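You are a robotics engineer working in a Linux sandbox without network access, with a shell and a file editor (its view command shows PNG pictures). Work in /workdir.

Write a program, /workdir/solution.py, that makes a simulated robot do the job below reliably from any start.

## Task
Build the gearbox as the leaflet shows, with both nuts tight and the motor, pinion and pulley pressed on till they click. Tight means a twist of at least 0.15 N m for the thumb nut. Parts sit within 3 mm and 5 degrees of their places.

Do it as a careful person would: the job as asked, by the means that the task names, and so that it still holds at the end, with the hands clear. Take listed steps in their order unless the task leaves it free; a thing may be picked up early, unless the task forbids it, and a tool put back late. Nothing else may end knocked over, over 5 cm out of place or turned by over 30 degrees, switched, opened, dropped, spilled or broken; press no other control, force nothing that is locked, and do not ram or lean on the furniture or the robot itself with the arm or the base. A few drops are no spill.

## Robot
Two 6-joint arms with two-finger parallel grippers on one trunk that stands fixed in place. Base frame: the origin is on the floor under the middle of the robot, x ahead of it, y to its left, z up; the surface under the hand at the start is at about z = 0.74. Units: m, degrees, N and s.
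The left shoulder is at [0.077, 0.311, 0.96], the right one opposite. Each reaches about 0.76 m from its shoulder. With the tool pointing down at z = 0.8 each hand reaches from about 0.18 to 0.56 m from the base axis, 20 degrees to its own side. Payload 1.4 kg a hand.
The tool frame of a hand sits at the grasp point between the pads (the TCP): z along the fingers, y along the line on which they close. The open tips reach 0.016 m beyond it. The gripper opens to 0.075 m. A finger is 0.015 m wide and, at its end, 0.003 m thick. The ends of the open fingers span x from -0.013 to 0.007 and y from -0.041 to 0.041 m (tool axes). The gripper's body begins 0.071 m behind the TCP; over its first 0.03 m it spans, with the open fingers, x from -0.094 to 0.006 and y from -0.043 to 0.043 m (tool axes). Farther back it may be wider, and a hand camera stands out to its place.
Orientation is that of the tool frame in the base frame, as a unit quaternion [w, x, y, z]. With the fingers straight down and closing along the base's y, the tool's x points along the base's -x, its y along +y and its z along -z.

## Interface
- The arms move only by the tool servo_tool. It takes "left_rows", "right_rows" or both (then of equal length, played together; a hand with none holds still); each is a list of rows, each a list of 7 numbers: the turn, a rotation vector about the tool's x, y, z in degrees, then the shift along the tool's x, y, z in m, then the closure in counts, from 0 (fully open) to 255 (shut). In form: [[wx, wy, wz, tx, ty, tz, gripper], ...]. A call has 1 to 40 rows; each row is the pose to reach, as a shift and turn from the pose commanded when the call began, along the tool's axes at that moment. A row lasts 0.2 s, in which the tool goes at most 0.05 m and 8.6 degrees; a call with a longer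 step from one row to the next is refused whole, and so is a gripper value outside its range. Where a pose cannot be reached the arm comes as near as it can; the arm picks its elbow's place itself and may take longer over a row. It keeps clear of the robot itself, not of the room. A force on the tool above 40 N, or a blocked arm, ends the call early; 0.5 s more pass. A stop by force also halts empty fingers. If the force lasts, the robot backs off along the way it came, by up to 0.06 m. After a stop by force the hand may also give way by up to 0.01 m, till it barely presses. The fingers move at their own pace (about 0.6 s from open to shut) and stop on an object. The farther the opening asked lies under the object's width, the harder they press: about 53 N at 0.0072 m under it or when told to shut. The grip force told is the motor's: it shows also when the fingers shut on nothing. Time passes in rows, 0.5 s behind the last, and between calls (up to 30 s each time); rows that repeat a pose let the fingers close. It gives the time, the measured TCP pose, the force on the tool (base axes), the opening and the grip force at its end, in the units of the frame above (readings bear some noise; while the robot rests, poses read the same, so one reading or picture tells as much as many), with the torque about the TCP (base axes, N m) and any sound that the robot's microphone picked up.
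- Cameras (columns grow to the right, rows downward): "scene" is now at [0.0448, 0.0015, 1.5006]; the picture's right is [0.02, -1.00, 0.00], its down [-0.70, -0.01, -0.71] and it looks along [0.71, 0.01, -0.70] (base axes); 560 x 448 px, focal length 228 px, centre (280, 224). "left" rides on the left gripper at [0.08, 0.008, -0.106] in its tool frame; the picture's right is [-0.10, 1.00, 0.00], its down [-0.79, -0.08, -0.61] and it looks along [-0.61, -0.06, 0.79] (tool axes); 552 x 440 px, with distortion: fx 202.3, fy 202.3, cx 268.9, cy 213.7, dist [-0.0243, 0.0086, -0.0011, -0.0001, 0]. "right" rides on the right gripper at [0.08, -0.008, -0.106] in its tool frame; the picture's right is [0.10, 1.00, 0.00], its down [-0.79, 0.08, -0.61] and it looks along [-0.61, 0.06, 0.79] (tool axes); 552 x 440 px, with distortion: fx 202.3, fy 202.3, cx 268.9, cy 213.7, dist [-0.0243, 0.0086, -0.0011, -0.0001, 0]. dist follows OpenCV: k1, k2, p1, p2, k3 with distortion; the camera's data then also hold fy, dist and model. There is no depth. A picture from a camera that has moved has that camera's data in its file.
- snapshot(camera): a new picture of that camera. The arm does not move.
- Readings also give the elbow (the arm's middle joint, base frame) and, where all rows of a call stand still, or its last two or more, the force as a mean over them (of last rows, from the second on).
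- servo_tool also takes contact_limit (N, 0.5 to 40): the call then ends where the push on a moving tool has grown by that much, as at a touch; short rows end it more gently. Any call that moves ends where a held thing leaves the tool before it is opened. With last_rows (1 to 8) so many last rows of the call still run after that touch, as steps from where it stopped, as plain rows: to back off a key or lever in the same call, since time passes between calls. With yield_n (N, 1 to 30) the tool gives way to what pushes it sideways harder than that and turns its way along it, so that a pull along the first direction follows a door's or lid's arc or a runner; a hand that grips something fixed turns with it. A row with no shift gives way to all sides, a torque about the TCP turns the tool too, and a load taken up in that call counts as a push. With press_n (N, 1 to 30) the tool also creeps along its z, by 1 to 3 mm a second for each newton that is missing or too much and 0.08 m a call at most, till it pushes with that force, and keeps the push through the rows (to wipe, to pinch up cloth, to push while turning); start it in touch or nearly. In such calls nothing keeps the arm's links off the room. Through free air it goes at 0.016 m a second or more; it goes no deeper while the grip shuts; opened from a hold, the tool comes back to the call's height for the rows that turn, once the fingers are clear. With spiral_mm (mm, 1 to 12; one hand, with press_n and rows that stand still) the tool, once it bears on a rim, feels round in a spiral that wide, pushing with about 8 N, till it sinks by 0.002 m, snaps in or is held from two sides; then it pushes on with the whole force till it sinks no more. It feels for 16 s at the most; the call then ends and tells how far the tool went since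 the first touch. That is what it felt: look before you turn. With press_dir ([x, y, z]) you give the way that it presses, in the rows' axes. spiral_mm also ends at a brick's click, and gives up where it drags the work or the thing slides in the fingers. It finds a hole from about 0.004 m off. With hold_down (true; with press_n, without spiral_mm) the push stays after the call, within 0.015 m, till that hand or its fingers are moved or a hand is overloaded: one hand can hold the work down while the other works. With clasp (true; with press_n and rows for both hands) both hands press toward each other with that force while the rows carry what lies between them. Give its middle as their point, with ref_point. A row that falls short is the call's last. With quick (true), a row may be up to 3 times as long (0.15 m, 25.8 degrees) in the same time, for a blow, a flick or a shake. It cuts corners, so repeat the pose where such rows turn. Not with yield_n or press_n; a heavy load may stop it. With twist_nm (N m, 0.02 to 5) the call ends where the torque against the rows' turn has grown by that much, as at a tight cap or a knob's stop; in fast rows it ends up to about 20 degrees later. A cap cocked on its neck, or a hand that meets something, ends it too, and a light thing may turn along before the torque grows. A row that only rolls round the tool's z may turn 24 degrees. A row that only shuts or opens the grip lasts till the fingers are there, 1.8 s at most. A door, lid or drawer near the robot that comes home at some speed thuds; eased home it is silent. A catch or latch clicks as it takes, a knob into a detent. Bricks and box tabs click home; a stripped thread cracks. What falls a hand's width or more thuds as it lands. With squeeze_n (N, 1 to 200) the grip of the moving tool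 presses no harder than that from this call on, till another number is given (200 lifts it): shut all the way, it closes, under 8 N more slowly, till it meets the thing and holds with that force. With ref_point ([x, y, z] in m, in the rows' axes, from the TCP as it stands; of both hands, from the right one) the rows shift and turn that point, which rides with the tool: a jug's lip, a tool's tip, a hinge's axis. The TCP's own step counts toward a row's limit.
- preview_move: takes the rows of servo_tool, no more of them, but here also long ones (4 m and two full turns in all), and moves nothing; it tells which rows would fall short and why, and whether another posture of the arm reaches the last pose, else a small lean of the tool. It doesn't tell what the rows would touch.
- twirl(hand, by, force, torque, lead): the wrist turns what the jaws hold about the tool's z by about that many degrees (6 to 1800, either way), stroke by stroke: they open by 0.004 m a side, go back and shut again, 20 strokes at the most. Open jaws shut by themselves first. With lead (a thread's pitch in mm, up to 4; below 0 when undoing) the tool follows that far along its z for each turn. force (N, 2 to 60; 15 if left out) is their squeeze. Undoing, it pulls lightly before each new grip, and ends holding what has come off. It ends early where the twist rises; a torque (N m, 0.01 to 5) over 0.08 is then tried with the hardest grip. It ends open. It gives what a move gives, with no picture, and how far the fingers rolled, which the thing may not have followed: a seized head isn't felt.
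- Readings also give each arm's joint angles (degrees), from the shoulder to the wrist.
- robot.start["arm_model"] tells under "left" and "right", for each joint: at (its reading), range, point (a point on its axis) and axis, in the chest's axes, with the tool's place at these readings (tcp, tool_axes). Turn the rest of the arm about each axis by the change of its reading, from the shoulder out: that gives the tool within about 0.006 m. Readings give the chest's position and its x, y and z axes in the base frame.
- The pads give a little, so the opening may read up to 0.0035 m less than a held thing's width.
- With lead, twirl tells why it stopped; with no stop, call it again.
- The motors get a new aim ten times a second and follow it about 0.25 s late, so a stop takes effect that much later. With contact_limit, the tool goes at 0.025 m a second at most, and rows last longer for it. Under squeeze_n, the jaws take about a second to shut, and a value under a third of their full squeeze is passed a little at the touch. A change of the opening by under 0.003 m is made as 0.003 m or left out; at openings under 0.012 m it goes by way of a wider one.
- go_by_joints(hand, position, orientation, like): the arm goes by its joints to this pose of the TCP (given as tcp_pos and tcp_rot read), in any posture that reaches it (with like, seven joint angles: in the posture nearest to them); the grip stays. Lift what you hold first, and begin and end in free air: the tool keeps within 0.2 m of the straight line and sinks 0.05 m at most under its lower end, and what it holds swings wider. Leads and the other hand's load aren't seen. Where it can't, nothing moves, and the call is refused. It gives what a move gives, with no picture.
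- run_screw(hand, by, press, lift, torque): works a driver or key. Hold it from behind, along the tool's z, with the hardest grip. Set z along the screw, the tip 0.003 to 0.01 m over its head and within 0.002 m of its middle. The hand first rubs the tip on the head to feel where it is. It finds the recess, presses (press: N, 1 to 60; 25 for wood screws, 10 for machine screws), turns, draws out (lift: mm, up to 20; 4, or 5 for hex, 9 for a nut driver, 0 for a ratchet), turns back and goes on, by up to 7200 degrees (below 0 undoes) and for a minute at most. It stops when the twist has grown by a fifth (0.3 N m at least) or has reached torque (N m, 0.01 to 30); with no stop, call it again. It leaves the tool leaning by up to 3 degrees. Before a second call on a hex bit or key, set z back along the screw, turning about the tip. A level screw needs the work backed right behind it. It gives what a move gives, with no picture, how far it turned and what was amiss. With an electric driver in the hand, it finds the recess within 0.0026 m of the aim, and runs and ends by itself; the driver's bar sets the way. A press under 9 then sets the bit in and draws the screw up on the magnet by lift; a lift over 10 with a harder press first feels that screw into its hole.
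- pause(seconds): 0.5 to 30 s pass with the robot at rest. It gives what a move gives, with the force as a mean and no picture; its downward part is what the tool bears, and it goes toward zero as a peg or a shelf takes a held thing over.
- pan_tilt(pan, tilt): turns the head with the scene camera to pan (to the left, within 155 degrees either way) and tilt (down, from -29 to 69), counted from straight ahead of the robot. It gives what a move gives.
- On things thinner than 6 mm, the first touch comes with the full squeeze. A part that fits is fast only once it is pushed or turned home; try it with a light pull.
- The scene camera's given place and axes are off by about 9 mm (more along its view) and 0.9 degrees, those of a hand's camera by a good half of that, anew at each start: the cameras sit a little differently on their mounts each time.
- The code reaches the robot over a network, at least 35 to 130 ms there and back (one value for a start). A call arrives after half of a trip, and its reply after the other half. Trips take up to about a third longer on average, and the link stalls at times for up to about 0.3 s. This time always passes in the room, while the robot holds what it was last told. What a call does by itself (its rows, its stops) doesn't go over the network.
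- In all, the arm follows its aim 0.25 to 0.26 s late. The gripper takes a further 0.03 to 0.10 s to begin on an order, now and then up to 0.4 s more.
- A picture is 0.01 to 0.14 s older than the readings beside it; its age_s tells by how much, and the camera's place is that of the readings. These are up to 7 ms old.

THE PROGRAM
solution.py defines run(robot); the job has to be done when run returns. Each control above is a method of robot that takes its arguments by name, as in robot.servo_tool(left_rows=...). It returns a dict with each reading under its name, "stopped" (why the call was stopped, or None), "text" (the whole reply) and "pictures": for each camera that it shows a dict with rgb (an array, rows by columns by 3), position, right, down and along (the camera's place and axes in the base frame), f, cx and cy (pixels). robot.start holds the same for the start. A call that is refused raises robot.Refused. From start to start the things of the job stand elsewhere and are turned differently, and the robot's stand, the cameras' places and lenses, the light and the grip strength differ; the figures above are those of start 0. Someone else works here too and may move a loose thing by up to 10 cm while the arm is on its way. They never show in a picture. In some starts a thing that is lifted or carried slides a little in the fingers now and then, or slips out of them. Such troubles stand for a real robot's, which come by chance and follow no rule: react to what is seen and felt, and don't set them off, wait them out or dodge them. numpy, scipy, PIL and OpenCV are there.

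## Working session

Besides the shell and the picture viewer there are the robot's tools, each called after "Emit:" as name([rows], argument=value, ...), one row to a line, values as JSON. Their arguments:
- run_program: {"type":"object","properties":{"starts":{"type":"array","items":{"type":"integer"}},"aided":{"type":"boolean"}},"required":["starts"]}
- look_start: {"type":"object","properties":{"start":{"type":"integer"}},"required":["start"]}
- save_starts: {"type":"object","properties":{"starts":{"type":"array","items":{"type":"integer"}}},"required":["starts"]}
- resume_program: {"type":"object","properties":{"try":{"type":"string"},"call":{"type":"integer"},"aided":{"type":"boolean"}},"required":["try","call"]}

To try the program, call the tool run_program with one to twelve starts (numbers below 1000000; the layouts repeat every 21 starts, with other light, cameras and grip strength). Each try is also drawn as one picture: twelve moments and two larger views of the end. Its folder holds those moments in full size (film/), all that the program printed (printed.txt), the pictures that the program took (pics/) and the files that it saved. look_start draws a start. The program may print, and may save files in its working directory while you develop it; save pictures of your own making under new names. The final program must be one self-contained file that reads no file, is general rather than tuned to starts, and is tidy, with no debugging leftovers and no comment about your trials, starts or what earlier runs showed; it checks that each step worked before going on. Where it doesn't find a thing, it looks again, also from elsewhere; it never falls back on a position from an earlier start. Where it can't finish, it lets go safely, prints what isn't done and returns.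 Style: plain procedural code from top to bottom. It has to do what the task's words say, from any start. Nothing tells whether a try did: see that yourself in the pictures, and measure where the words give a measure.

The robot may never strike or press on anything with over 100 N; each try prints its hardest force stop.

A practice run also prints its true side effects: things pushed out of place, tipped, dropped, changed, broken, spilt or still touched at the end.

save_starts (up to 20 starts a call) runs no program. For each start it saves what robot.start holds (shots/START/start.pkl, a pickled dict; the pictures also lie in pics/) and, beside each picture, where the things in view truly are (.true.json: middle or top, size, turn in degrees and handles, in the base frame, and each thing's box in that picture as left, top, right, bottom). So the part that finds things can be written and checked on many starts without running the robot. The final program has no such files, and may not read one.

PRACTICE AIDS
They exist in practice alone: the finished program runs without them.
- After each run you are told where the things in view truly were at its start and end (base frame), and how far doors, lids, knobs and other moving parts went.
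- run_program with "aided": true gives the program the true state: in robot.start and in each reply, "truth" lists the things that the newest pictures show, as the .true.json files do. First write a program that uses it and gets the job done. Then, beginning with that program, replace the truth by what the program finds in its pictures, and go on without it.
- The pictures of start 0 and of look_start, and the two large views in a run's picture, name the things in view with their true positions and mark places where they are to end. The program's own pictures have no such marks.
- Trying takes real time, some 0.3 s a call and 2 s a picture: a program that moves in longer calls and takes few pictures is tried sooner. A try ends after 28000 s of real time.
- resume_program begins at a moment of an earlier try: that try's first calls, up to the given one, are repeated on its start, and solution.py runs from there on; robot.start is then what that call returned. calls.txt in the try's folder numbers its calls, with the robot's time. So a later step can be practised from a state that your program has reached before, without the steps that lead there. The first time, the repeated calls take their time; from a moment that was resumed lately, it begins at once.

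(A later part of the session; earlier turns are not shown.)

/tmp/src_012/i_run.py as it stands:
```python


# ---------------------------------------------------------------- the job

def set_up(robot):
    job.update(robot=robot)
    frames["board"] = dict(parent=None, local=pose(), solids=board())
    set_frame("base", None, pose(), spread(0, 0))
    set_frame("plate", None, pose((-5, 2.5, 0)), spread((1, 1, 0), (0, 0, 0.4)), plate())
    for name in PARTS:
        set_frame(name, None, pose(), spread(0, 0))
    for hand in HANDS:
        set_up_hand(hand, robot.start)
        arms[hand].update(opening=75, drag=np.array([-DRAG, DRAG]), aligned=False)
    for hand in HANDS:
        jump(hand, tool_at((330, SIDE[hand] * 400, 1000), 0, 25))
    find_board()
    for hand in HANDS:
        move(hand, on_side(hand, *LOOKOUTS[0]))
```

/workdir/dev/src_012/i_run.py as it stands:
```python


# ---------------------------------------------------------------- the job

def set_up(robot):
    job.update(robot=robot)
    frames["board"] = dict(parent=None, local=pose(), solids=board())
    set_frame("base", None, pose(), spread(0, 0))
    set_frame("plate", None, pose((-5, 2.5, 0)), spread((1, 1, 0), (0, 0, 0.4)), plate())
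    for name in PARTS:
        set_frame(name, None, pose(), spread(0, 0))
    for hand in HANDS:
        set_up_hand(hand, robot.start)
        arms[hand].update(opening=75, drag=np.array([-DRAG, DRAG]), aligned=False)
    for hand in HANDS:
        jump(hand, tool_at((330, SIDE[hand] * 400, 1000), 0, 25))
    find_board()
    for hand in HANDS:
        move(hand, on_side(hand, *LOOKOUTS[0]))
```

```bash
cd /workdir; cat src/e_search.py src/f_plan.py
```

```text
# ---------------------------------------------------------------- finding things

def find_board():
    """Places the robot on the bench by the green board in the head camera's picture."""
    for pan, tilt in ((0, 50), (30, 50), (-30, 50), (0, 65), (0, 30)):
        call("pan_tilt", pan=pan, tilt=tilt)
        picture = take_picture("scene")
        view, eye = make_view("scene", picture), camera_pose(picture)
        set_up_camera("scene", "base", eye, 1.8)
        green = cv2.morphologyEx(view["green"].astype(np.uint8), cv2.MORPH_OPEN, np.ones((3, 3)))
        count, labels, stats, _ = cv2.connectedComponentsWithStats(green)
        for label in sorted(range(1, count), key=lambda i: -stats[i, cv2.CC_STAT_AREA])[:4]:
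            sight = rays(view, eye, np.argwhere(labels == label)[:, ::-1] * 1.0)
            spots = eye[:3, 3] + sight * ((765 - eye[2, 3]) / np.minimum(sight[:, 2:], -0.05))
            middle, sides, angle = cv2.minAreaRect(spots[:, :2].astype(np.float32))
            if abs(max(sides) - 600) > 70 or abs(min(sides) - 290) > 50:
                continue
            heading = (angle + (90 if sides[0] > sides[1] else 0) + 90) % 180 - 90
            bench = pose((*middle, 765)) @ yawed(heading)
            set_frame("base", None, inverse(bench), spread((15, 15, 6), (0.2, 0.2, 1.5)))
            fit(view)
            if agreement([view], "board")[0] > 0.4:
                return
    raise Failure("the board is not to be seen")


def explain(view):
    """Notes how far the known things let the eye see, and how well they account for each pixel."""
    solids, size, tint = scenery(ARM_FRAMES) + view["hands"], view["green"].shape, view["tint"]
    pixels = np.argwhere(np.ones((size[0] // 2, size[1] // 2)))[:, ::-1] * 2.0 + 0.5
    depth, hit, _ = cast(view["eye"][:3, 3], rays(view, view["eye"], pixels), solids, 0.5)
    view["depth"], hit = (a.reshape(size[0] // 2, -1).repeat(2, 0).repeat(2, 1) for a in (depth, hit))
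    stuffs = np.array([shape["stuff"] for _, _, shape in solids] + ["room"])
    view["open"] = ~np.isin(stuffs, ("room", "finger", "hand", "lens"))[hit]
    shaded = view["green"] & (likeness(tint, "teal", 1) < 0.3)
    view["explained"] = np.maximum(likeness(tint, "board", 1), shaded * np.clip(2 + 2 * tint[..., 2], 0, 1))
    for stuff in set(stuffs) & set(COLOURS) - {"board"}:
        own = cv2.dilate((stuffs == stuff)[hit].astype(np.uint8), np.ones((5, 5))) > 0
        fits = likeness(tint[own], stuff, 0) + likeness(tint[own], stuff, 1)
        view["explained"][own] = np.maximum(view["explained"][own], np.minimum(2 * fits, 1))
    view["gains"] = {}


def gain_map(view, stuff, top):
    """How much better a stuff accounts for each pixel than the known things do."""
    if (stuff, top) not in view["gains"]:
        alike = np.minimum(1.5 * likeness(view["tint"], stuff, top), 1)
        view["gains"][stuff, top] = (alike - view["explained"]) / (alike + view["explained"] + 0.2)
    return view["gains"][stuff, top]


def skin(name, rest, sight):
    """Evenly spread points on the side of a part that is in sight, the stuff and face at each,
    and the area that they cover."""
    right = unit(np.cross(sight, UP))
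    plane = np.array([right, np.cross(sight, right)])
    outline = carried(rest, corners_of(name)) @ plane.T
    rows, sides = 21 if name == "bridge" else 11, np.ptp(outline, axis=0)
    marks = (np.argwhere(np.ones((rows, rows))) + 0.5) / rows
    origin = -2000 * sight
    directions = unit((outline.min(0) + marks * sides) @ plane - origin)
    depth, hit, normal = cast(origin, directions, [(name, rest, shape) for shape in SHAPES[name]], -0.7)
    met = np.flatnonzero(hit >= 0)
    faces = [(SHAPES[name][hit[i]]["stuff"], int(normal[i, 2] > 0.7)) for i in met]
    return origin + directions[met] * depth[met, None], faces, sides.prod() * len(met) / rows ** 2


def pixels_of(view, points):
    """The rows and columns at which bench points fall, and whether they would show there."""
    pixels = project(view, view["eye"], points)
    shown = in_picture(view, pixels, 2)
    column, row = np.moveaxis(np.where(shown[..., None], pixels + 0.5, 0).astype(int), -1, 0)
    shown &= view["depth"][row, column] > np.linalg.norm(points - view["eye"][:3, 3], axis=-1) - 12
    return row, column, shown & view["open"][row, column]


def scores(views, name, rest, spots):
    """How much better the pictures are explained by the part resting at each spot."""
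    gain, shows = np.zeros((2, len(spots)))
    for view in views:
        sights = spots - view["eye"][:3, 3]
        near = np.minimum(220 / np.linalg.norm(sights, axis=1), 2) ** 2
        kinds, kind = np.unique((unit(sights) * 3).round(), axis=0, return_inverse=True)
        for own in (kind == number for number in range(len(kinds))):
            sight = unit(sights[own].mean(0) + 1e-6)
            local, faces, area = skin(name, rest, sight)
            size = area / skin(name, pose(), sight)[2] if tipping_of(rest) > 1 else 1
            row, column, shown = pixels_of(view, spots[own, None] + local)
            better = [gain_map(view, *face)[row[:, i], column[:, i]] for i, face in enumerate(faces)]
            gain[own] += near[own] * size * (np.transpose(better) * shown).mean(1)
            shows[own] += near[own] * shown.mean(1)
    return gain / (shows + 0.2)


def grid(middle, half_x, half_y, step):
    x, y = np.mgrid[-half_x:half_x + 0.1:step, -half_y:half_y + 0.1:step]
    return np.c_[x.ravel(), y.ravel(), 0 * x.ravel()] + middle


def ground():
    """Places on the board and on top of what is known to stand on it."""
    sky = 1e5 * UP
    directions = unit(grid((0, 0, 0), 144, 298, 4) - sky)
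    return sky + directions * cast(sky, directions, obstacles())[0][:, None]


def search(views, name, spots, rest, yaws):
    """The score and the pose of the likeliest place for a part that rests in a given way."""
    corners = carried(rest, corners_of(name))
    hints = np.zeros(len(spots))
    for view in views:
        best = np.max([gain_map(view, shape["stuff"], top) for shape in SHAPES[name] for top in (0, 1)], 0)
        row, column, shown = pixels_of(view, spots + UP * (corners[:, 2].max() - 3))
        hints += shown * cv2.dilate(np.maximum(cv2.blur(best, (3, 3)), 0), np.ones((5, 5)))[row, column]
    spots = spots[np.argsort(-hints)[:max(1, min(500, (hints > 0.1).sum()))]]
    step = 4
    while step >= 1:
        table = np.array([scores(views, name, yawed(yaw) @ rest, spots) for yaw in yaws])
        i, j = np.unravel_index(table.argmax(), table.shape)
        found = table[i, j], pose(spots[j]) @ yawed(yaws[i]) @ rest
        step /= 2
        spots = grid(spots[j], 2 * step, 2 * step, step)
        if len(yaws) > 1:
            yaws = yaws[i] + (yaws[1] - yaws[0]) / 2 * np.arange(-1, 2)
    return found


def seek(views, name, spots, rests):
    """The score and the pose of the likeliest place for a part, tipped by any of some angles."""
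    part, found = PARTS[name], []
    for view in views:
        explain(view)
    for degrees in rests:
        yaws = np.arange(0, 360, 20) if degrees % 180 else [0]
        if degrees == 0:
            yaws = {"bridge": np.arange(-84, 85, 6), "motor": np.arange(-90, 90, 30)}.get(name, yaws)
        for level in [spots * (1, 1, 0) + UP * z for z in (0, 10)] if name == "bridge" else [spots]:
            found.append(search(views, name, level, resting(name, turn((np.radians(degrees), 0, 0))), yaws))
    if part["tried"]:
        heights = np.arange(part["entry"] - part["seat"] + 1)[:, None]
        score, place = search(views, name, seat_of(name)[:3, 3] + heights * UP, yawed(90 * (name == "motor")), [0])
        found.append((1.2 * score, place))
    note('   seek', name, [(round(s, 2), int(tipping_of(p)), middle_of(name, p).round().tolist()) for s, p in found])
    return max(found, key=lambda pair: pair[0])


def put_in_mind(name, place):
    """Enters a part that was found into the filter."""
    if tipping_of(place) > 1:
        sigmas = spread((2.5, 2.5, 1), (3, 3, 10))
    elif name == "bridge":
        sigmas = spread((2.5, 2.5, 1.5), (1.5 * PARTS[name]["tried"], 0, 2))
    else:
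        sigmas = spread((2.5, 2.5, 1.5 * (place[2, 3] > 1)), (0, 0, 15 * (name == "motor")))
    set_frame(name, None, place, sigmas, SHAPES[name])


# ---------------------------------------------------------------- planning

TIP = np.array([6.7, 0, 16])
PAD = np.array([1.2, 0, 11])


def hand_solids(hand, tool, opening):
    solids = [(hand, tool, shape) for shape in frames[hand]["solids"]]
    for side in (-1, 1):
        place = tool @ pose((0, side * opening / 2, 0))
        solids += [(hand, place, shape) for shape in frames[hand, side]["solids"]]
    return solids


def part_solids(name, place):
    return [(name, place, shape) for shape in SHAPES[name]]


def solids_at(hand, tool):
    """The hand and what it holds, with the tool at a pose."""
    solids = hand_solids(hand, tool, max(arms[hand]["gap"], arms[hand]["opening"]))
    for name in load_of(hand):
        solids += part_solids(name, tool @ frames[name]["local"])
    return solids


def gap_between(place, shape, other_place, other):
    points = carried(inverse(other_place) @ place, shape["ribs"])
    return (points @ other["planes"][:, :3].T + other["planes"][:, 3]).max(1).min()


def clearance(moving, still, enough=10.0):
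    """The least distance between two sets of solids, up to what is enough."""
    middles = np.array([carried(place, shape["middle"]) for _, place, shape in still])
    radii = np.array([shape["radius"] for _, _, shape in still])
    for _, place, shape in moving:
        apart = (carried(inverse(place), middles) @ shape["planes"][:, :3].T
                 + shape["planes"][:, 3]).max(1) - radii
        for i in np.flatnonzero(apart < enough):
            enough = min(enough, gap_between(place, shape, *still[i][1:]),
                         gap_between(*still[i][1:], place, shape))
    return enough


def clear_of(moving, still, distance):
    return clearance(moving, still, distance) >= distance


def above_board(solids):
    return [solid for solid in solids if solid[2]["stuff"] not in ("board", "label")]


def ease(hand, tool):
    """How many degrees the arm stays from its joints' ends and from full stretch at a pose."""
    start = np.radians([0, 30, 80, 35, 90, 0])
    angles, miss = angles_for(hand, tool, start)
    low, high = arms[hand]["limits"].T
    margins = np.degrees(np.minimum(angles - low, high - angles))
    return -90 if miss > 0.5 else min(margins[2] - 20, 4 * (margins.min() - 6))


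def tool_with(point, place, heading, tilt, lean=0):
    """The tool's pose that has one of its points at a place."""
    return tool_at(place, heading, tilt, lean) @ pose(-point)


def grip_pose(name, heading, tilt, lean=0):
    """The tool's pose on an upright part, with the fingertips just short of its axis."""
    return tool_with(TIP, carried(yawed(heading), (-1.5, 0, PARTS[name]["low"])), heading, tilt, lean)


def worth(hand, tool, opening, around):
    """How good a gripping pose is by its room and its reach."""
    reach = min(ease(hand, tool), ease(hand, lifted(tool, 40)))
    if reach <= 5:
        return -np.inf
    room = clearance(hand_solids(hand, tool, opening), around, 5)
    twist = abs(heading_of(tool) + SIDE[hand] * 25)
    return room + min(room, 2) + 3 * min(room, 0) + min(reach, 52) / 8 + min(reach, 35) / 10 - twist / 40


def sweep_of(hand, name, tilt):
    """The headings from which and to which a hand can turn a nut."""
    headings = [heading for heading in range(-90, 91, 5)
                if ease(hand, seat_of(name) @ grip_pose(name, heading, tilt)) > 25]
    return max(headings, default=0), min(headings, default=0)


def best_plan(name, plans):
    value, plan = max(plans, key=lambda pair: pair[0])
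    if value < -20:
        raise Failure(f"there is no way to take hold of the {name}")
    return plan


def plan_bridge_grip():
    """The bar is taken across its width, with the hand leaning as far as reach and room need."""
    plans, around = [], above_board(obstacles("bridge"))
    for hand in HANDS:
        for lean in (0, 7, 14, 20):
            grip = grip_pose("bridge", -90 * SIDE[hand], 45, lean * SIDE[hand])
            floor = 1.5 + 16 * np.sin(np.radians(lean)) - where("bridge")[2, 3]
            grip = lifted(grip, max(0, floor - PARTS["bridge"]["low"]))
            tool = standing("bridge") @ grip
            reach, room = ease(hand, tool), clearance(hand_solids(hand, tool, 32), around, 2)
            value = min(reach, 35) - lean / 10 + 5 * room if reach > 0 else -np.inf
            plans.append((value, dict(hand=hand, grip=grip, set_down=grip, put=-90 * SIDE[hand],
                                      opening=32, above=40)))
    return best_plan("bridge", plans)


def plan_grip(name):
    """The hand, its grip on an upright part, and its heading at the seat.

    The motor is taken by its flats, which squares it up between the pads."""
    if name == "bridge":
        return plan_bridge_grip()
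    part, here, around, plans = PARTS[name], standing(name), above_board(obstacles(name)), []
    for hand in HANDS:
        fetches = puts = SIDE[hand] * np.arange(-100, 61, 10)
        if name == "motor":
            fetches, puts = heading_of(where(name)) + np.array([-190, -180, -170, -10, 0, 10]), (-90, 90)
        for tilt in (26, 31, 36, 42, 48):
            at_start, fetch = max((worth(hand, here @ grip_pose(name, heading, tilt), part["width"] + 16, around),
                                   heading) for heading in fetches)
            at_seat, put = max((worth(hand, seat_of(name) @ grip_pose(name, heading, tilt), part["width"] + 5, around),
                                heading) for heading in puts)
            value = at_start + at_seat - tilt / (3 if part.get("pressed") else 5)
            if name in NUTS:
                value -= np.diff(sweep_of(hand, name, tilt))[0] / 15
            plans.append((value, dict(hand=hand, grip=grip_pose(name, fetch, tilt), put=put, tilt=tilt,
                                      set_down=grip_pose(name, put, tilt), opening=part["width"] + 16,
                                      above=height_of(name) - part["low"] + 15)))
    return best_plan(name, plans)


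def plan_righting(name):
    """A grip on a part that is tipped over, from which the wrist can turn it farthest up."""
    place, around, plans = where(name), above_board(obstacles()), []
    corners, tipped = carried(place, corners_of(name)), tipping_of(place)
    pad = middle_of(name, place)
    pad[2] = max(pad[2], corners[:, 2].min() + 9)
    bearing = np.degrees(np.arctan2(place[1, 2], place[0, 2]))
    either_way = name in EITHER_WAY or tipped > 160
    for hand in HANDS:
        for away in range(0, 360, 30 if tipped > 160 else 90):
            by_ends = away % 180 and tipped < 160
            opening = 15 + (height_of(name) if by_ends else PARTS[name]["width"])
            for tilt in (52, 42, 30, 15, 0, -20, -35):
                turns = (52 - tilt) * (away == 0 or either_way), (35 + tilt) * (away == 180 or either_way)
                gain = -30 if by_ends else min(max(turns), tipped)
                tool = tool_with(PAD, pad, bearing + away, tilt)
                value = worth(hand, tool, opening, around) + gain / 10 - abs(tilt - 25) / 40
                plans.append((value, dict(hand=hand, grip=inverse(standing(name)) @ tool, opening=opening,
                                          above=np.ptp(corners[:, 2]) + 15)))
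    return best_plan(name, plans)


def plan_put_down(hand, name):
    """A tool pose that sets a held part down on a free spot, as nearly upright as can be."""
    tool, local, around, choices = where(hand), frames[name]["local"], obstacles(), []
    for degrees in range(-99, 100, 3):
        rotation = (yawed(-heading_of(tool)) @ tool)[:3, :3] @ turn((0, np.radians(degrees), 0))
        tipped = tipping_of(rotation @ local[:3, :3])
        rests = [rest for rest in RESTS[name] if -4 < tipped - rest < 15]
        if name in EITHER_WAY and tipped > 165:
            tipped, rests = 180 - tipped, [0]
        place = resting(name, rotation @ local[:3, :3]) @ inverse(local)
        if rests and clear_of(hand_solids(hand, place, 20), around[:1], 1.2):
            choices.append((max(tipped, rests[0] + 5) + abs(degrees) / 100, place))
    spots = sorted(grid((0, 0, 0), 100, 240, 40), key=lambda spot: np.hypot(3 * (spot[0] + 100), spot[1]))
    for _, place in sorted(choices, key=lambda pair: pair[0]):
        for spot in spots[:20]:
            for heading in SIDE[hand] * np.array([-90, -70, -45, -20, 20, 60]):
                tool = pose(spot) @ yawed(heading) @ place
                if (ease(hand, tool) > 20 and ease(hand, lifted(tool, 50)) > 10
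                        and clear_of(part_solids(name, tool @ local), above_board(around), 25)
                        and clear_of(hand_solids(hand, tool, 60), above_board(around), 8)):
                    return tool
    raise Failure(f"there is no room to put the {name} down")


def eye_at(hand, eye, heading, tilt):
    return tool_with(frames[hand + " camera"]["local"][:3, 3], eye, heading, tilt)


def plan_peek(target, bearing):
    """A hand and a pose from which its camera sees a point from near by."""
    around = obstacles()
    for rise in (70, 90, 115):
        eye = target + carried(yawed(bearing), (-rise, 0, rise))
        for hand in sorted(HANDS, key=lambda hand: -SIDE[hand] * eye[1]):
            for tilt in (30, 42):
                tool = eye_at(hand, eye, bearing, tilt)
                if ease(hand, tool) > 15 and clear_of(hand_solids(hand, tool, 75), around, 18):
                    return hand, tool
    return None


def plan_watch(hand, name):
    """A pose from which a hand's camera will see the other hand bring a part onto its pin."""
    part, worker, side = PARTS[name], OTHER[hand], -SIDE[hand]
    entry = lifted(seat_of(name), part["entry"] - part["seat"])
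    target = carried(entry, (0, SIDE[hand] * PILLAR if name == "bridge" else 0, 0))
    around, working, choices = obstacles(), [], []
    for place in (seat_of(name), lifted(entry, 25)):
        working += hand_solids(worker, place @ arms[worker]["set_down"], part["width"] + 10)
        working += part_solids(name, place)
    for bearing in range(10, 91, 10):
        apart = abs(side * bearing - arms[worker]["put"])
        for distance in (150, 180, 210, 250):
            for rise in (40, 70, 100):
                for aside in (-45, -32, -18, 0, 20):
                    cost = distance / 30 + abs(min(apart, 110) - 70) / 12 + rise / 40 + abs(aside + 25) / 40
                    choices.append((cost, bearing, distance, rise, aside))
    for _, bearing, distance, rise, aside in sorted(choices):
        eye = target + carried(yawed(side * bearing), (-distance, 0, rise))
        tool = eye_at(hand, eye, side * (bearing + aside), 42)
        solids = hand_solids(hand, tool, 75)
        sight = unit(target + [(0, 0, 0), (0, 0, 15), (12, 0, 5), (-12, 0, 5), (0, 12, 5), (0, -12, 5)] - eye)
        if (np.isinf(cast(eye, sight, solids)[0]).all() and clear_of(solids, working, 28)
                and clear_of(solids, around, 18) and ease(hand, tool) > 5):
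            return tool
    return None
```

```bash
cd /workdir; cat src/g_skills.py src/h_parts.py
```

```text
# ---------------------------------------------------------------- looking and travelling

def look(hand):
    """Takes a picture with a hand's camera and corrects the filter by it.

    A picture that does not fit, as when the arm still sways, is taken again under more doubt."""
    for degrees in (0.02, 0.02, 0.5, 1):
        view, memory = make_view(hand, take_picture(hand)), remembered()
        doubt(hand, np.repeat([0, np.radians(degrees)], 6))
        before, slopes = relative(hand, None)
        expected = slopes @ belief["covariance"] @ slopes.T + np.diag(spread(0.3, 0.05) ** 2)
        fit(view, None if arms[hand]["aligned"] and degrees < 1 else coarse_step(view))
        change = difference(where(hand), before)
        view["sound"] = (agreement([view], "board", "plate")[0] > 0.45
                         and change @ np.linalg.solve(expected, change) < 4.5 ** 2)
        if view["sound"]:
            arms[hand]["aligned"] = True
            break
        note('   look failed', hand, degrees, agreement([view], "board", "plate"), change[:3], np.sqrt(change @ np.linalg.solve(expected, change)))
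        recall(memory)
        call("pause", seconds=0.5)
    view["eye"] = where(view["frame"])
    view["hands"] = [solid for solid in scenery() if solid[0] in ARM_FRAMES]
    note_misses(hand, view)
    return view


def sound_looks(*hands):
    return [view for view in map(look, hands) if view["sound"]]


def confirm(name, sigmas, *hands):
    """Looks whether a part is where it is thought to be, or off by about the sigmas.

    Gives 1 if the pictures bear out its place, -1 if they speak against it, else 0."""
    views = sound_looks(*hands)
    if not views:
        raise Failure("the pictures do not match the bench")
    share, count = agreement(views, name)
    if count < 10:
        return 0
    if share < 0.7:
        memory = remembered()
        nudge(likeliest_step(views, name, sigmas))
        doubt(name, sigmas / 4)
        for view in views:
            fit(view)
        note('   refit', hands, name, '%.2f' % share, count, np.round(agreement(views, name), 2), frames[name]["local"][:3, 3] - memory[0][name]["local"][:3, 3])
        if agreement(views, name)[0] > max(0.55, share + 0.2):
            return 1
        recall(memory)
    return 1 if share > 0.42 else -1


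def on_side(hand, x, y, z, heading, tilt):
    """A tool pose that is given for the left hand and mirrored for the right."""
    return tool_at((x, SIDE[hand] * y, z), SIDE[hand] * heading, tilt)


def route(hand, goal):
    """Waypoints up, across as low as is safe, and down to a pose."""
    start, other = where(hand), solids_at(OTHER[hand], where(OTHER[hand]))
    around = obstacles() + other
    count = int(row_count(start, goal, 20, 10)) + 2
    for extra in range(0, 100, 12):
        height = max(start[2, 3], goal[2, 3] + 8) + extra
        rise, fall = lifted(start, height - start[2, 3]), lifted(goal, height - goal[2, 3])
        if (all(clear_of(solids_at(hand, between(rise, fall, share)), around, 14)
                for share in np.linspace(0, 1, count))
                and all(clear_of(solids_at(hand, between(fall, goal, share)), other, 14)
                        for share in (0.5, 1))):
            return rise, rise, fall, fall, goal
    return None


def regain_aim(hand):
    """After a stop the arm's aim is unknown; a short move by the joints sets it anew."""
    if arms[hand]["adrift"]:
        move(hand, lifted(where(hand), 12), step=10)
        jump(hand, lifted(forward(hand, arms[hand]["angles"])[0], 15))


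def travel(hand, goal, make_way=True):
    """Goes to a pose; the other hand, if it is empty, gets out of the way."""
    regain_aim(hand)
    waypoints = route(hand, goal)
    if waypoints is None and make_way and not load_of(OTHER[hand]):
        park(OTHER[hand])
        waypoints = route(hand, goal)
    if waypoints is None:
        raise Failure(f"the way of the {hand} hand is blocked")
    move(hand, *waypoints)


def park(hand):
    travel(hand, on_side(hand, -170, 330, 140, -25, 25), False)


def settle(hand, goal, above, across, upright, tries):
    """Comes down to a pose again and again, each time aiming off by the last miss.

    Friction repeats itself only when every joint arrives from the same side."""
    arm = arms[hand]
    angles = angles_for(hand, goal)[0]
    rise = angles_for(hand, above)[0] - angles
    away = rise + 2.2 * DRAG * np.sign(rise)
    edge = np.where(rise > 0, *arm["drag"])
    lead = arm["aim"] - arm["angles"]
    aim = angles + np.where(np.abs(lead - edge) < 0.6 * DRAG, lead, edge)
    for attempt in range(tries):
        miss = goal[:3, 3] - where(hand)[:3, 3]
        note('   settle', miss)
        if np.hypot(*miss[:2]) < across and abs(miss[2]) < upright:
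            return
        if not play(hand, [aim + share * away for share in (1, 1, 0.5, 0.2, 0)]):
            raise Failure(f"the {hand} arm was stopped ({job['reply']['stopped']})")
        aim = aim + (angles - arm["angles"]) * (1 if attempt < 1 else 0.7)


def lower(hand, depth):
    """Goes on down from a settled pose, with the joints' lead unchanged."""
    arm, start = arms[hand], where(hand)
    depths = np.linspace(0, depth, int(abs(depth) / 2) + 2)[1:]
    play(hand, [arm["aim"] + angles_for(hand, lifted(start, -d))[0] - arm["angles"] for d in depths])


# Poses from which the board is searched: x, y, z, heading and tilt.
LOOKOUTS = [(-130, 190, 130, -10, 22), (25, 170, 125, 25, 30), (-20, 170, 130, -55, 28),
            (-130, 90, 130, 15, 15), (60, 110, 125, -75, 35), (-60, 130, 150, 50, 20)]

# Large parts are sought first, so that a small one is not taken for a piece of a large one.
SEARCH_ORDER = ("bridge", "red gear", "blue gear", "yellow gear", "pulley", "white gear",
                "first nut", "first sleeve", "second nut", "second sleeve", "motor", "pinion",
                "long spacer", "short spacer")


def inspect(views, name):
    """Looks from near by and from several sides at a part, to see just where and how it rests."""
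    middle, enough = middle_of(name, where(name)), len(views) + 3
    for bearing in (-70, 70, 0, -35, 35):
        peek = plan_peek(middle, bearing) if len(views) < enough else None
        if peek:
            arms[peek[0]]["opening"] = 75
            travel(*peek)
            views += sound_looks(peek[0])
    lose(name)
    spots = ground()
    score, place = seek(views, name, spots[np.hypot(*(spots - middle).T[:2]) < 45], RESTS[name])
    note('inspect', name, len(views), middle_of(name, place), tipping_of(place), score)
    if score > 0.2:
        put_in_mind(name, place)


def survey(undisturbed=False):
    """Seeks the parts whose places are not known, from more places as long as one is missing."""
    views = []
    for number, lookout in enumerate(LOOKOUTS):
        for hand in HANDS:
            arms[hand]["opening"] = 75
            travel(hand, on_side(hand, *lookout))
            views += sound_looks(hand)
        for name in [name for name in SEARCH_ORDER if number and not known(name)]:
            score, place = seek(views, name, ground(), (0,) if undisturbed else RESTS[name])
            note('search', name, middle_of(name, place), tipping_of(place), heading_of(place), score)
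            if score > (0.27 if undisturbed and number < 3 else 0.15):
                put_in_mind(name, place)
                if not undisturbed:
                    inspect(views, name)
        if all(map(known, PARTS)):
            return


# ---------------------------------------------------------------- handling parts

MOVED = spread((6, 6, 0), 0)
SLID = spread((4, 0.3, 4), (0.5, 10, 0.5))


def take_hold(hand, name):
    """Tells the filter that the part now rides between the pads."""
    arms[hand]["held gap"], place = arms[hand]["gap"], where(name)
    if name == "bridge" or tipped_over(name):
        attach(name, hand)
        doubt(name, spread((1, 2, 1), 2))
        return
    frames[name].update(parent=None, local=place @ yawed(heading_of(where(hand)) - heading_of(place)))
    attach(name, hand)
    local = frames[name]["local"]
    doubt(name, spread((0.4, 2, 0.4), (2, 1, 2)))
    axis = unit(local[:3, 2] * (1, 0, 1))
    square = pose(local[:3, 3] * (1, 0, 1), turn(np.cross(local[:3, 2], axis)) @ local[:3, :3])
    constrain(name, hand, square, spread((np.inf, 0.15, np.inf), (0.4, np.inf, 0.4)))


def tool_over(hand, name, height):
    """The tool's pose that holds a part upright over its seat, with its foot at a height."""
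    goal = lifted(seat_of(name), height - PARTS[name]["seat"])
    return goal @ yawed(0 if name == "bridge" else arms[hand]["put"]) @ inverse(frames[name]["local"])


def tipped_over(name):
    return tipping_of(where(name)) > 20


def foot_height(name):
    """The height of the highest point of a part's underside."""
    corners = corners_of(name)
    return carried(where(name, "plate"), corners[corners[:, 2] == 0])[:, 2].max()


def on_its_pin(name):
    return np.hypot(*offset_of(name)[:2]) < 3.5 and foot_height(name) < PARTS[name]["entry"] - 2.5


def seated(name):
    return on_its_pin(name) and foot_height(name) < PARTS[name]["seat"] + 1.8


def go_and_watch(hand):
    """Sends a hand to its watching pose, if it is not there and the way is free."""
    goal = arms[hand]["watch"]
    arms[hand]["opening"] = 75
    note('   watch', None if goal is None else (goal[:3, 3], heading_of(goal)))
    if goal is not None and row_count(where(hand), goal, 25, 10) > 1 and route(hand, goal):
        travel(hand, goal, False)
        look(hand)


def let_go(hand):
    arm = arms[hand]
    for name in load_of(hand):
        attach(name, None)
        doubt(name, spread((0.5, 0.5, 2), 1))
    set_opening(hand, arm["gap"] + 10)
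    move(hand, drawn_back(where(hand), min(arm["above"] + 3, 35)), step=10)


def fetch(name):
    """Takes hold of a part wherever it is, and returns the hand."""
    upright = not tipped_over(name)
    plan = plan_grip(name) if upright else plan_righting(name)
    hand, grip, above = plan["hand"], plan["grip"], plan["above"]
    note('=====', name, hand, 'tilt %.0f' % (180 - tipping_of(grip)), heading_of(grip), plan.get("put"), upright)
    arm = arms[hand]
    arm.update(plan)
    travel(hand, drawn_back(standing(name) @ grip, above))
    if upright:
        arms[OTHER[hand]]["watch"] = plan_watch(OTHER[hand], name)
        go_and_watch(OTHER[hand])
    for heights in ((above - 7, 0), ()):
        if confirm(name, MOVED, hand) < (1 if heights else 0):
            lose(name)
            raise Failure(f"the {name} is not where it was")
        if heights:
            move(hand, *(drawn_back(standing(name) @ grip, height) for height in heights), step=10)
    goal = standing(name) @ grip
    settle(hand, goal, drawn_back(goal, 6), 2, 1.4, 5)
    if where(hand)[2, 3] > goal[2, 3] + 1.2:
        lower(hand, where(hand)[2, 3] - goal[2, 3])
    note('pick', where(name)[:3, 3], 'off', where(hand)[:3, 3] - (standing(name) @ grip)[:3, 3])
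    set_opening(hand, 0, squeeze_n=200)
    note('gap', arm["gap"], job["reply"][hand + "_finger_force"])
    PARTS[name]["tried"] = True
    too_wide = arm["gap"] - PARTS[name]["width"] + 1.5
    if upright and name == "motor" and too_wide > 2.5:
        put_in_mind(name, standing(name) @ yawed(heading_of(grip) + 90))
        raise Failure("the motor's flats face the other way")
    if arm["gap"] < 4 or (upright and abs(too_wide) > 3.5):
        lose(name)
        raise Failure(f"the fingers missed the {name}")
    take_hold(hand, name)
    return hand


def put_down(hand, name):
    """Sets a held part down on a free spot, turned as far upright as the wrist allows."""
    regain_aim(hand)
    move(hand, lifted(where(hand), 22), step=10)
    goal = plan_put_down(hand, name)
    note('put down', goal[:3, 3], heading_of(goal), 'tilt %.0f' % (180 - tipping_of(goal)), tipping_of(goal @ frames[name]["local"]))
    travel(hand, lifted(goal, 16))
    look(hand)
    settle(hand, lifted(goal, 3), lifted(goal, 9), 3, 1.5, 3)
    lower(hand, where(hand)[2, 3] - goal[2, 3] + 0.5)
    arms[hand]["above"] = 35
    let_go(hand)
    inspect([], name)


def check_hold(hand, name):
    """Sees with both cameras where the part sits in the fingers."""
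    doubt(name, SLID / 10)
    seen = confirm(name, SLID, hand, OTHER[hand])
    note_held(hand, name, seen)


def bear_down(hand, name, height, newtons):
    """The aim that presses a part down when its foot is at a height."""
    angles = angles_for(hand, tool_over(hand, name, height))[0]
    return angles + arms[hand]["drag"].mean(0) + strain(hand, angles, seat_of(name)[:3, 3], newtons)


def wiggle(hand, name, radius, degrees):
    """Presses a part lightly on what it rests on and moves it round in small circles."""
    arm, tool, foot = arms[hand], where(hand), where(name)[:3, 3]
    middle = bear_down(hand, name, foot[2] - 1, 3.5)
    aims = []
    for angle in np.arange(12) * np.pi / 3:
        shifted = pose(foot + radius * np.array([np.cos(angle), np.sin(angle), 0]))
        moved = shifted @ yawed(degrees * np.sin(1.5 * angle)) @ pose(-foot) @ tool
        aims.append(middle + angles_for(hand, moved)[0] - arm["angles"])
    play(hand, aims + [middle])
    note_status('wiggle', hand, name)


def enter(hand, name):
    """Carries a part to its pin and threads it on."""
    entry = PARTS[name]["entry"]
    move(hand, lifted(where(hand), 22), step=10)
    if name == "bridge":
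        confirm(name, SLID, hand)
    for _ in range(3):
        travel(hand, tool_over(hand, name, entry + 7))
        go_and_watch(OTHER[hand])
        check_hold(hand, name)
        settle(hand, tool_over(hand, name, entry + 4), tool_over(hand, name, entry + 10), 0.9, 2, 3)
        lower(hand, where(name)[2, 3] - entry + 4)
        note_status('down', hand, name)
        for radius in (1.5, 2, 2.7):
            if on_its_pin(name):
                return
            if radius > 1.5:
                check_hold(hand, name)
            wiggle(hand, name, radius, radius / 2 * (name in ("motor", "bridge")))
        if on_its_pin(name):
            return
    raise Failure(f"the {name} does not go on")


def press(hand, name):
    """Presses a part harder and harder till it clicks. The arm keeps up the last forces only briefly."""
    height, clicks = PARTS[name]["seat"], job["clicks"]
    for newtons in (9, 14, 19, 24, 31, 38):
        aims = [bear_down(hand, name, height, force) for force in (min(newtons, 22), newtons, newtons)]
        play(hand, aims if newtons > 25 else aims[1:], quick=newtons > 25)
        note_status('press %d' % newtons, hand, name)
        if job["clicks"] > clicks:
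            return


def seat(hand, name):
    """Slides a part down its pin, and presses it home if it has to click."""
    part, clicks = PARTS[name], job["clicks"]
    heights = np.linspace(where(name)[2, 3], part["seat"], int(abs(offset_of(name)[2]) / 4) + 2)[1:]
    path = [angles_for(hand, tool_over(hand, name, height))[0] for height in heights]
    play(hand, led(hand, path, 2) + [bear_down(hand, name, part["seat"], 3)])
    note_status('seat', hand, name)
    for degrees in (4, 8, 0):
        if part.get("pressed") and job["clicks"] == clicks and offset_of(name)[2] < 4:
            press(hand, name)
        play(hand, [bear_down(hand, name, part["seat"], 0.8)] * 2)
        check_hold(hand, name)
        part["fast"] |= job["clicks"] > clicks
        if (part["fast"] if part.get("pressed") else seated(name)) or not degrees:
            return
        wiggle(hand, name, 1, degrees if name.endswith("gear") else 0.5)


def swing(hand, name, tool, heading, newtons=0, **options):
    """Turns a tool pose about a nut's axis to a heading, pressing down along the axis."""
    axis, path = seat_of(name)[:3, 3], [arms[hand]["angles"]]
    degrees = heading - heading_of(tool)
    for angle in np.linspace(0, degrees, int(abs(degrees) / 7.5) + 2)[1:]:
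        path.append(angles_for(hand, pose(axis) @ yawed(angle) @ pose(-axis) @ tool, path[-1])[0])
    forces = newtons * np.minimum(np.arange(len(path) - 1)[::-1] / 3, 1)
    aims = [aim + strain(hand, angles, axis, force)
            for aim, angles, force in zip(led(hand, path[1:]), path[1:], forces)]
    if not play(hand, aims, **options):
        raise Failure(f"the {hand} arm was stopped at the {name}")


def tighten(hand, name, start, end):
    """Turns a nut on in small steps under a hard grip. Returns whether the wrist felt it go tight."""
    set_opening(hand, 0, squeeze_n=50)
    arm, tool, axis = arms[hand], where(hand), seat_of(name)[:3, 3]
    lead, angles = arm["aim"] - arm["angles"], arm["angles"]
    for degrees in range(4, start - end + 1, 4):
        before, angles = angles, angles_for(hand, pose(axis) @ yawed(-degrees) @ pose(-axis) @ tool, angles)[0]
        lead = np.clip(lead + 6 * (angles - before), *arm["drag"])
        if not play(hand, [angles + lead]):
            raise Failure(f"the {hand} arm was stopped at the {name}")
        note_status('tighten %d head %.1f' % (degrees, heading_of(where(hand))), hand, name)
        if job["reply"][hand + "_moment"][2] > 0.42:
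            return True
    return False


def screw_on(hand, name):
    """Runs a nut down stroke by stroke under a light grip, which slips once it is down."""
    part, tilt = PARTS[name], arms[hand]["tilt"]
    park(OTHER[hand])
    start, end = sweep_of(hand, name, tilt)
    swing(hand, name, where(hand), start, 2.5, squeeze_n=14)
    swing(hand, name, where(hand), end, 3.5)
    confirm(name, SLID / 4, hand)
    note_status('first turn %d %d' % (start, end), hand, name)
    if not on_its_pin(name):
        raise Failure(f"the {name} has not caught the thread")
    height = where(name, "plate")[2, 3]
    set_frame(name, "plate", pose((0, part["y"], height)), spread((0.3, 0.3, 1), 0.5))
    for stroke in range(30):
        set_opening(hand, 42)
        if confirm(name, spread((0.5, 0.5, 2), 0), hand) < 0 and not stroke:
            lose(name)
            raise Failure(f"the {name} has come off")
        note('     open', stroke, offset_of(name), truth(name))
        down = offset_of(name)[2] < 0.3 or stroke * (start - end) > 8 * 360
        swing(hand, name, standing(name) @ grip_pose(name, end, tilt), start)
        if not down:
            set_opening(hand, 0, squeeze_n=14)
            swing(hand, name, where(hand), end, 3.5 if stroke < 3 else 0)
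            note_status('turned', hand, name)
        elif tighten(hand, name, start, end):
            part["fast"] = True
            return
        sunk = np.clip(offset_of(name)[2], 0, PITCH * (start - end) / 360)
        frames[name]["local"] = lifted(frames[name]["local"], -sunk)
        doubt(name, spread((0, 0, 0.3), 0))
    raise Failure(f"the {name} does not get tight")
```

```bash
cd /workdir; cat src/i_run.py; cat dev/hooks.py dev/common.py dev/ed.py
```

```text
# ---------------------------------------------------------------- the job

def set_up(robot):
    """Starts the filter, finds the board and the parts, and notes the pegs that they stand on."""
    job.update(robot=robot)
    frames["board"] = dict(parent=None, local=pose(), solids=board())
    set_frame("base", None, pose(), spread(0, 0))
    set_frame("plate", None, pose((-5, 2.5, 0)), spread((1, 1, 0), (0, 0, 0.4)), plate())
    for name, part in PARTS.items():
        set_frame(name, None, pose(), spread(0, 0))
        part.update(tried=False, fast=False)
    for hand in HANDS:
        set_up_hand(hand, robot.start)
        arms[hand].update(opening=75, drag=np.array([-DRAG, DRAG]), aligned=False)
    for hand in HANDS:
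        jump(hand, tool_at((330, SIDE[hand] * 400, 1000), 0, 25))
    find_board()
    for hand in HANDS:
        move(hand, on_side(hand, *LOOKOUTS[0]))


def note_pegs():
    """The parts are served on pegs, which stay behind."""
    for name in PARTS:
        if known(name) and name not in ("bridge", "motor"):
            x, y, z = where(name)[:3, 3]
            frames["board"]["solids"].append(prism(circle(2.5, 8) + (x, y), z, min(z + 9, 14), "wood", ""))


def free_hands():
    """Leaves a held part on its pin, or else on a free spot."""
    for hand in HANDS:
        for name in load_of(hand):
            if not on_its_pin(name):
                put_down(hand, name)
        if arms[hand]["opening"] == 0:
            let_go(hand)


def done(name):
    needs_force = PARTS[name].get("pressed") or name in NUTS
    return known(name) and seated(name) and (PARTS[name]["fast"] or not needs_force)


def fit_part(name):
    """One go at a part, from whatever state it is in."""
    free_hands()
    if not known(name):
        survey()
    if not known(name):
        raise Failure(f"the {name} is not to be seen")
    if tipped_over(name):
        put_down(fetch(name), name)
    elif not done(name):
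        hand = fetch(name)
        if not on_its_pin(name):
            enter(hand, name)
        if name in NUTS:
            screw_on(hand, name)
        else:
            seat(hand, name)
        let_go(hand)
        seen = confirm(name, spread(2, 3), hand, OTHER[hand])
        note('LEFT', name, seen, offset_of(name), lean_of(name), 'fast', PARTS[name]["fast"], truth(name))
        if seen < 0 and not PARTS[name]["fast"]:
            inspect([], name)


def build(name):
    """Fits a part, starting over where a step fails. Returns whether it is done."""
    for _ in range(8):
        try:
            fit_part(name)
            if done(name):
                return True
        except Failure as failure:
            print(f"At the {name}: {failure}.")
            note('FAILURE', failure)
    return False


def finish():
    """Lets go of what is held, if need be where it is, and takes the hands away."""
    try:
        free_hands()
    except Failure as failure:
        print(f"At the end: {failure}.")
    for hand in HANDS:
        try:
            if arms[hand]["opening"] == 0:
                let_go(hand)
            park(hand)
        except Failure as failure:
            print(f"At the end: {failure}.")


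def run(robot):
    try:
        set_up(robot)
    except Failure as failure:
        print(f"Nothing is built: {failure}.")
        return
    left_to_do = list(PARTS)
    try:
        survey(undisturbed=True)
        note_pegs()
    except Failure as failure:
        print(f"At the survey: {failure}.")
    while left_to_do and build(left_to_do[0]):
        left_to_do.pop(0)
    finish()
    print("Not done: " + ", ".join(left_to_do) + "." if left_to_do else "The gearbox is built.")


# ---- development logging
import pickle as _pk, time as _tm, traceback as _tb
np.set_printoptions(precision=2,suppress=True,linewidth=220)
_LOG=[];_TXT=open('dev.txt','w',buffering=1)
_T0=_tm.perf_counter();_W={}
def note(*a): print('[%d %.0f %.0f]'%(len(_LOG),job.get('reply',{}).get('clock',0),_tm.perf_counter()-_T0),*a,file=_TXT)
class _Spy:
    def __init__(s,robot): s.r=robot;s.start=robot.start;s.Refused=robot.Refused;s.f=open('log.pkl','wb');s.add('start',{},robot.start)
    def add(s,n,k,r):
        r=dict(r)
        if n!='start' and 'pictures' in r: r['pictures']={c:{a:b for a,b in p.items() if a!='rgb'} for c,p in r['pictures'].items()}
        _LOG.append(n);_pk.dump((n,k,r,{h:arms[h].get('aim') for h in arms}),s.f);s.f.flush()
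        if 'truth' in r: job['truth']=r['truth']
    def __getattr__(s,n):
        def f(**k):
            t=_tm.perf_counter();r=getattr(s.r,n)(**k);t=_tm.perf_counter()-t;_W[n]=_W.get(n,0)+t;s.add(n,k,dict(r,wall=t))
            if r.get('heard'): note('HEARD',r['heard'])
            if r.get('stopped') or 'reach' in r.get('text',''): note('STOP',r.get('stopped'),[l for l in r['text'].split('\n') if 'reach' in l])
            return r
        return f
TRUE={'blue gear':(-85,245,0),'white gear':(-3,245,0),'yellow gear':(79,245,0),'motor':(-95,165,0),'pinion':(-35,165,8),'long spacer':(25,165,0),'short spacer':(85,165,0),'bridge':(100,2.5,10),
 'first nut':(-95,-170,0),'second nut':(-35,-170,0),'first sleeve':(25,-170,0),'second sleeve':(85,-170,0),'red gear':(-85,-245,0),'pulley':(10,-245,0)}
TN={'blue gear':'blue double gear','white gear':'white double gear','yellow gear':'yellow double gear','motor':'gearbox motor','pinion':'pinion gear','bridge':'bridge bar','first nut':'thumb nut','second nut':'thumb nut','first sleeve':'pillar sleeve','second sleeve':'pillar sleeve','red gear':'red output gear','pulley':'output pulley'}
def truth(name):
    c=carried(where(name),(0,0,height_of(name)/2))
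    ts=[(np.array(t['centre'])*1000-(550,25,765),t['tilt'],t['yaw']) for t in job.get('truth',[]) if t['name']==TN.get(name,name)]
    if not ts: return ''
    t=min(ts,key=lambda t:np.linalg.norm(t[0]-c))
    return 'err %s tilt %s yaw %s'%(c-t[0],t[1],t[2])
def lean_of(name): return np.degrees(where(name)[:2,2])
def note_status(tag,h,name):
    r=job['reply'];note('   '+tag,offset_of(name),'F',r[h+'_ft_force'],'M',r[h+'_moment'],'lead',np.degrees(arms[h]['aim']-arms[h]['angles']),'gap %.1f'%arms[h]['gap'],r[h+'_finger_force'])
def note_held(h,name,seen):
    note('   held',seen,offset_of(name),'tilt',lean_of(name),'yaw %.1f'%heading_of(where(name)),'in hand',frames[name]['local'][:3,3],'%.1f'%np.degrees(np.arctan2(-frames[name]['local'][0,2],-frames[name]['local'][2,2])),truth(name))
def note_misses(h,v):
    bad=[(n,*np.round(agreement([v],n),2).tolist()) for n in PARTS if frames[n]['solids'] and agreement([v],n)[1]>=12 and agreement([v],n)[0]<.35]
    if bad: note('      unseen',h,bad)
def check_survey():
    for n in PARTS:
        ts=[TRUE[m] for m in TRUE if m==n or ('nut' in n and 'nut' in m) or ('sleeve' in n and 'sleeve' in m)]
        e=min(np.linalg.norm(where(n)[:3,3]-t) for t in ts)
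        if e>5 or not frames[n]['solids']: note('SURVEY OFF',n,e)
def which_start(robot):
    p=np.array(robot.start['left_tcp_pos']+robot.start['right_tcp_pos'])
    d=np.abs(np.array(STARTS)-p).max(1);return int(d.argmin()) if d.min()<.002 else -1
STARTS=[[0.2649, 0.4615, 0.9813, 0.2963, -0.1529, 1.0037], [0.2627, 0.4589, 1.0257, 0.2643, -0.4631, 0.9826], [0.2643, 0.4625, 0.9799, 0.2629, -0.4659, 0.9803], [0.2638, 0.4624, 0.9794, 0.2624, -0.4654, 0.9837], [0.2626, 0.4612, 0.9801, 0.2928, -0.1595, 0.9818], [0.2647, 0.4627, 1.0117, 0.2638, -0.4642, 1.0111], [0.2644, 0.4621, 0.9793, 0.2602, -0.4634, 0.9796], [0.2623, 0.4608, 0.9791, 0.2627, -0.4664, 0.9795], [0.2637, 0.4619, 0.9798, 0.2631, -0.4657, 0.9807], [0.2639, 0.4624, 0.9799, 0.2627, -0.4655, 0.9789], [0.2635, 0.4616, 0.9805, 0.2623, -0.466, 0.9804], [0.2633, 0.4613, 0.9796, 0.2622, -0.4653, 1.0071], [0.2648, 0.4631, 1.0139, 0.2625, -0.4663, 0.9808], [0.2637, 0.4621, 0.9787, 0.2609, -0.4628, 1.032], [0.262, 0.4596, 1.0054, 0.263, -0.4657, 0.9835], [0.2623, 0.4599, 1.0062, 0.2605, -0.4639, 0.979], [0.2641, 0.4628, 0.9802, 0.2601, -0.4622, 1.011], [0.2642, 0.4622, 0.9801, 0.2626, -0.466, 0.9796], [0.2625, 0.4598, 1.0216, 0.2622, -0.4651, 0.9835], [0.2625, 0.4598, 1.0264, 0.2635, -0.4647, 0.9805]]
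import re
def sub(f,a,b,n=1):
    f='/workdir/src/'+f if '/' not in f else f
    s=open(f).read();assert s.count(a)>=1,(f,a);open(f,'w').write(s.replace(a,b) if n==0 else s.replace(a,b,n))
def func(f,name,new):
    f='/workdir/src/'+f if '/' not in f else f
    s=open(f).read();i=s.index('def %s('%name);m=re.search(r'\n\n\n(?=\S)',s[i:]);j=i+m.start() if m else len(s.rstrip())
    new=new.strip('\n')
    open(f,'w').write(s[:i]+new+s[j:] if new else s[:i].rstrip('\n')+s[j:])
```

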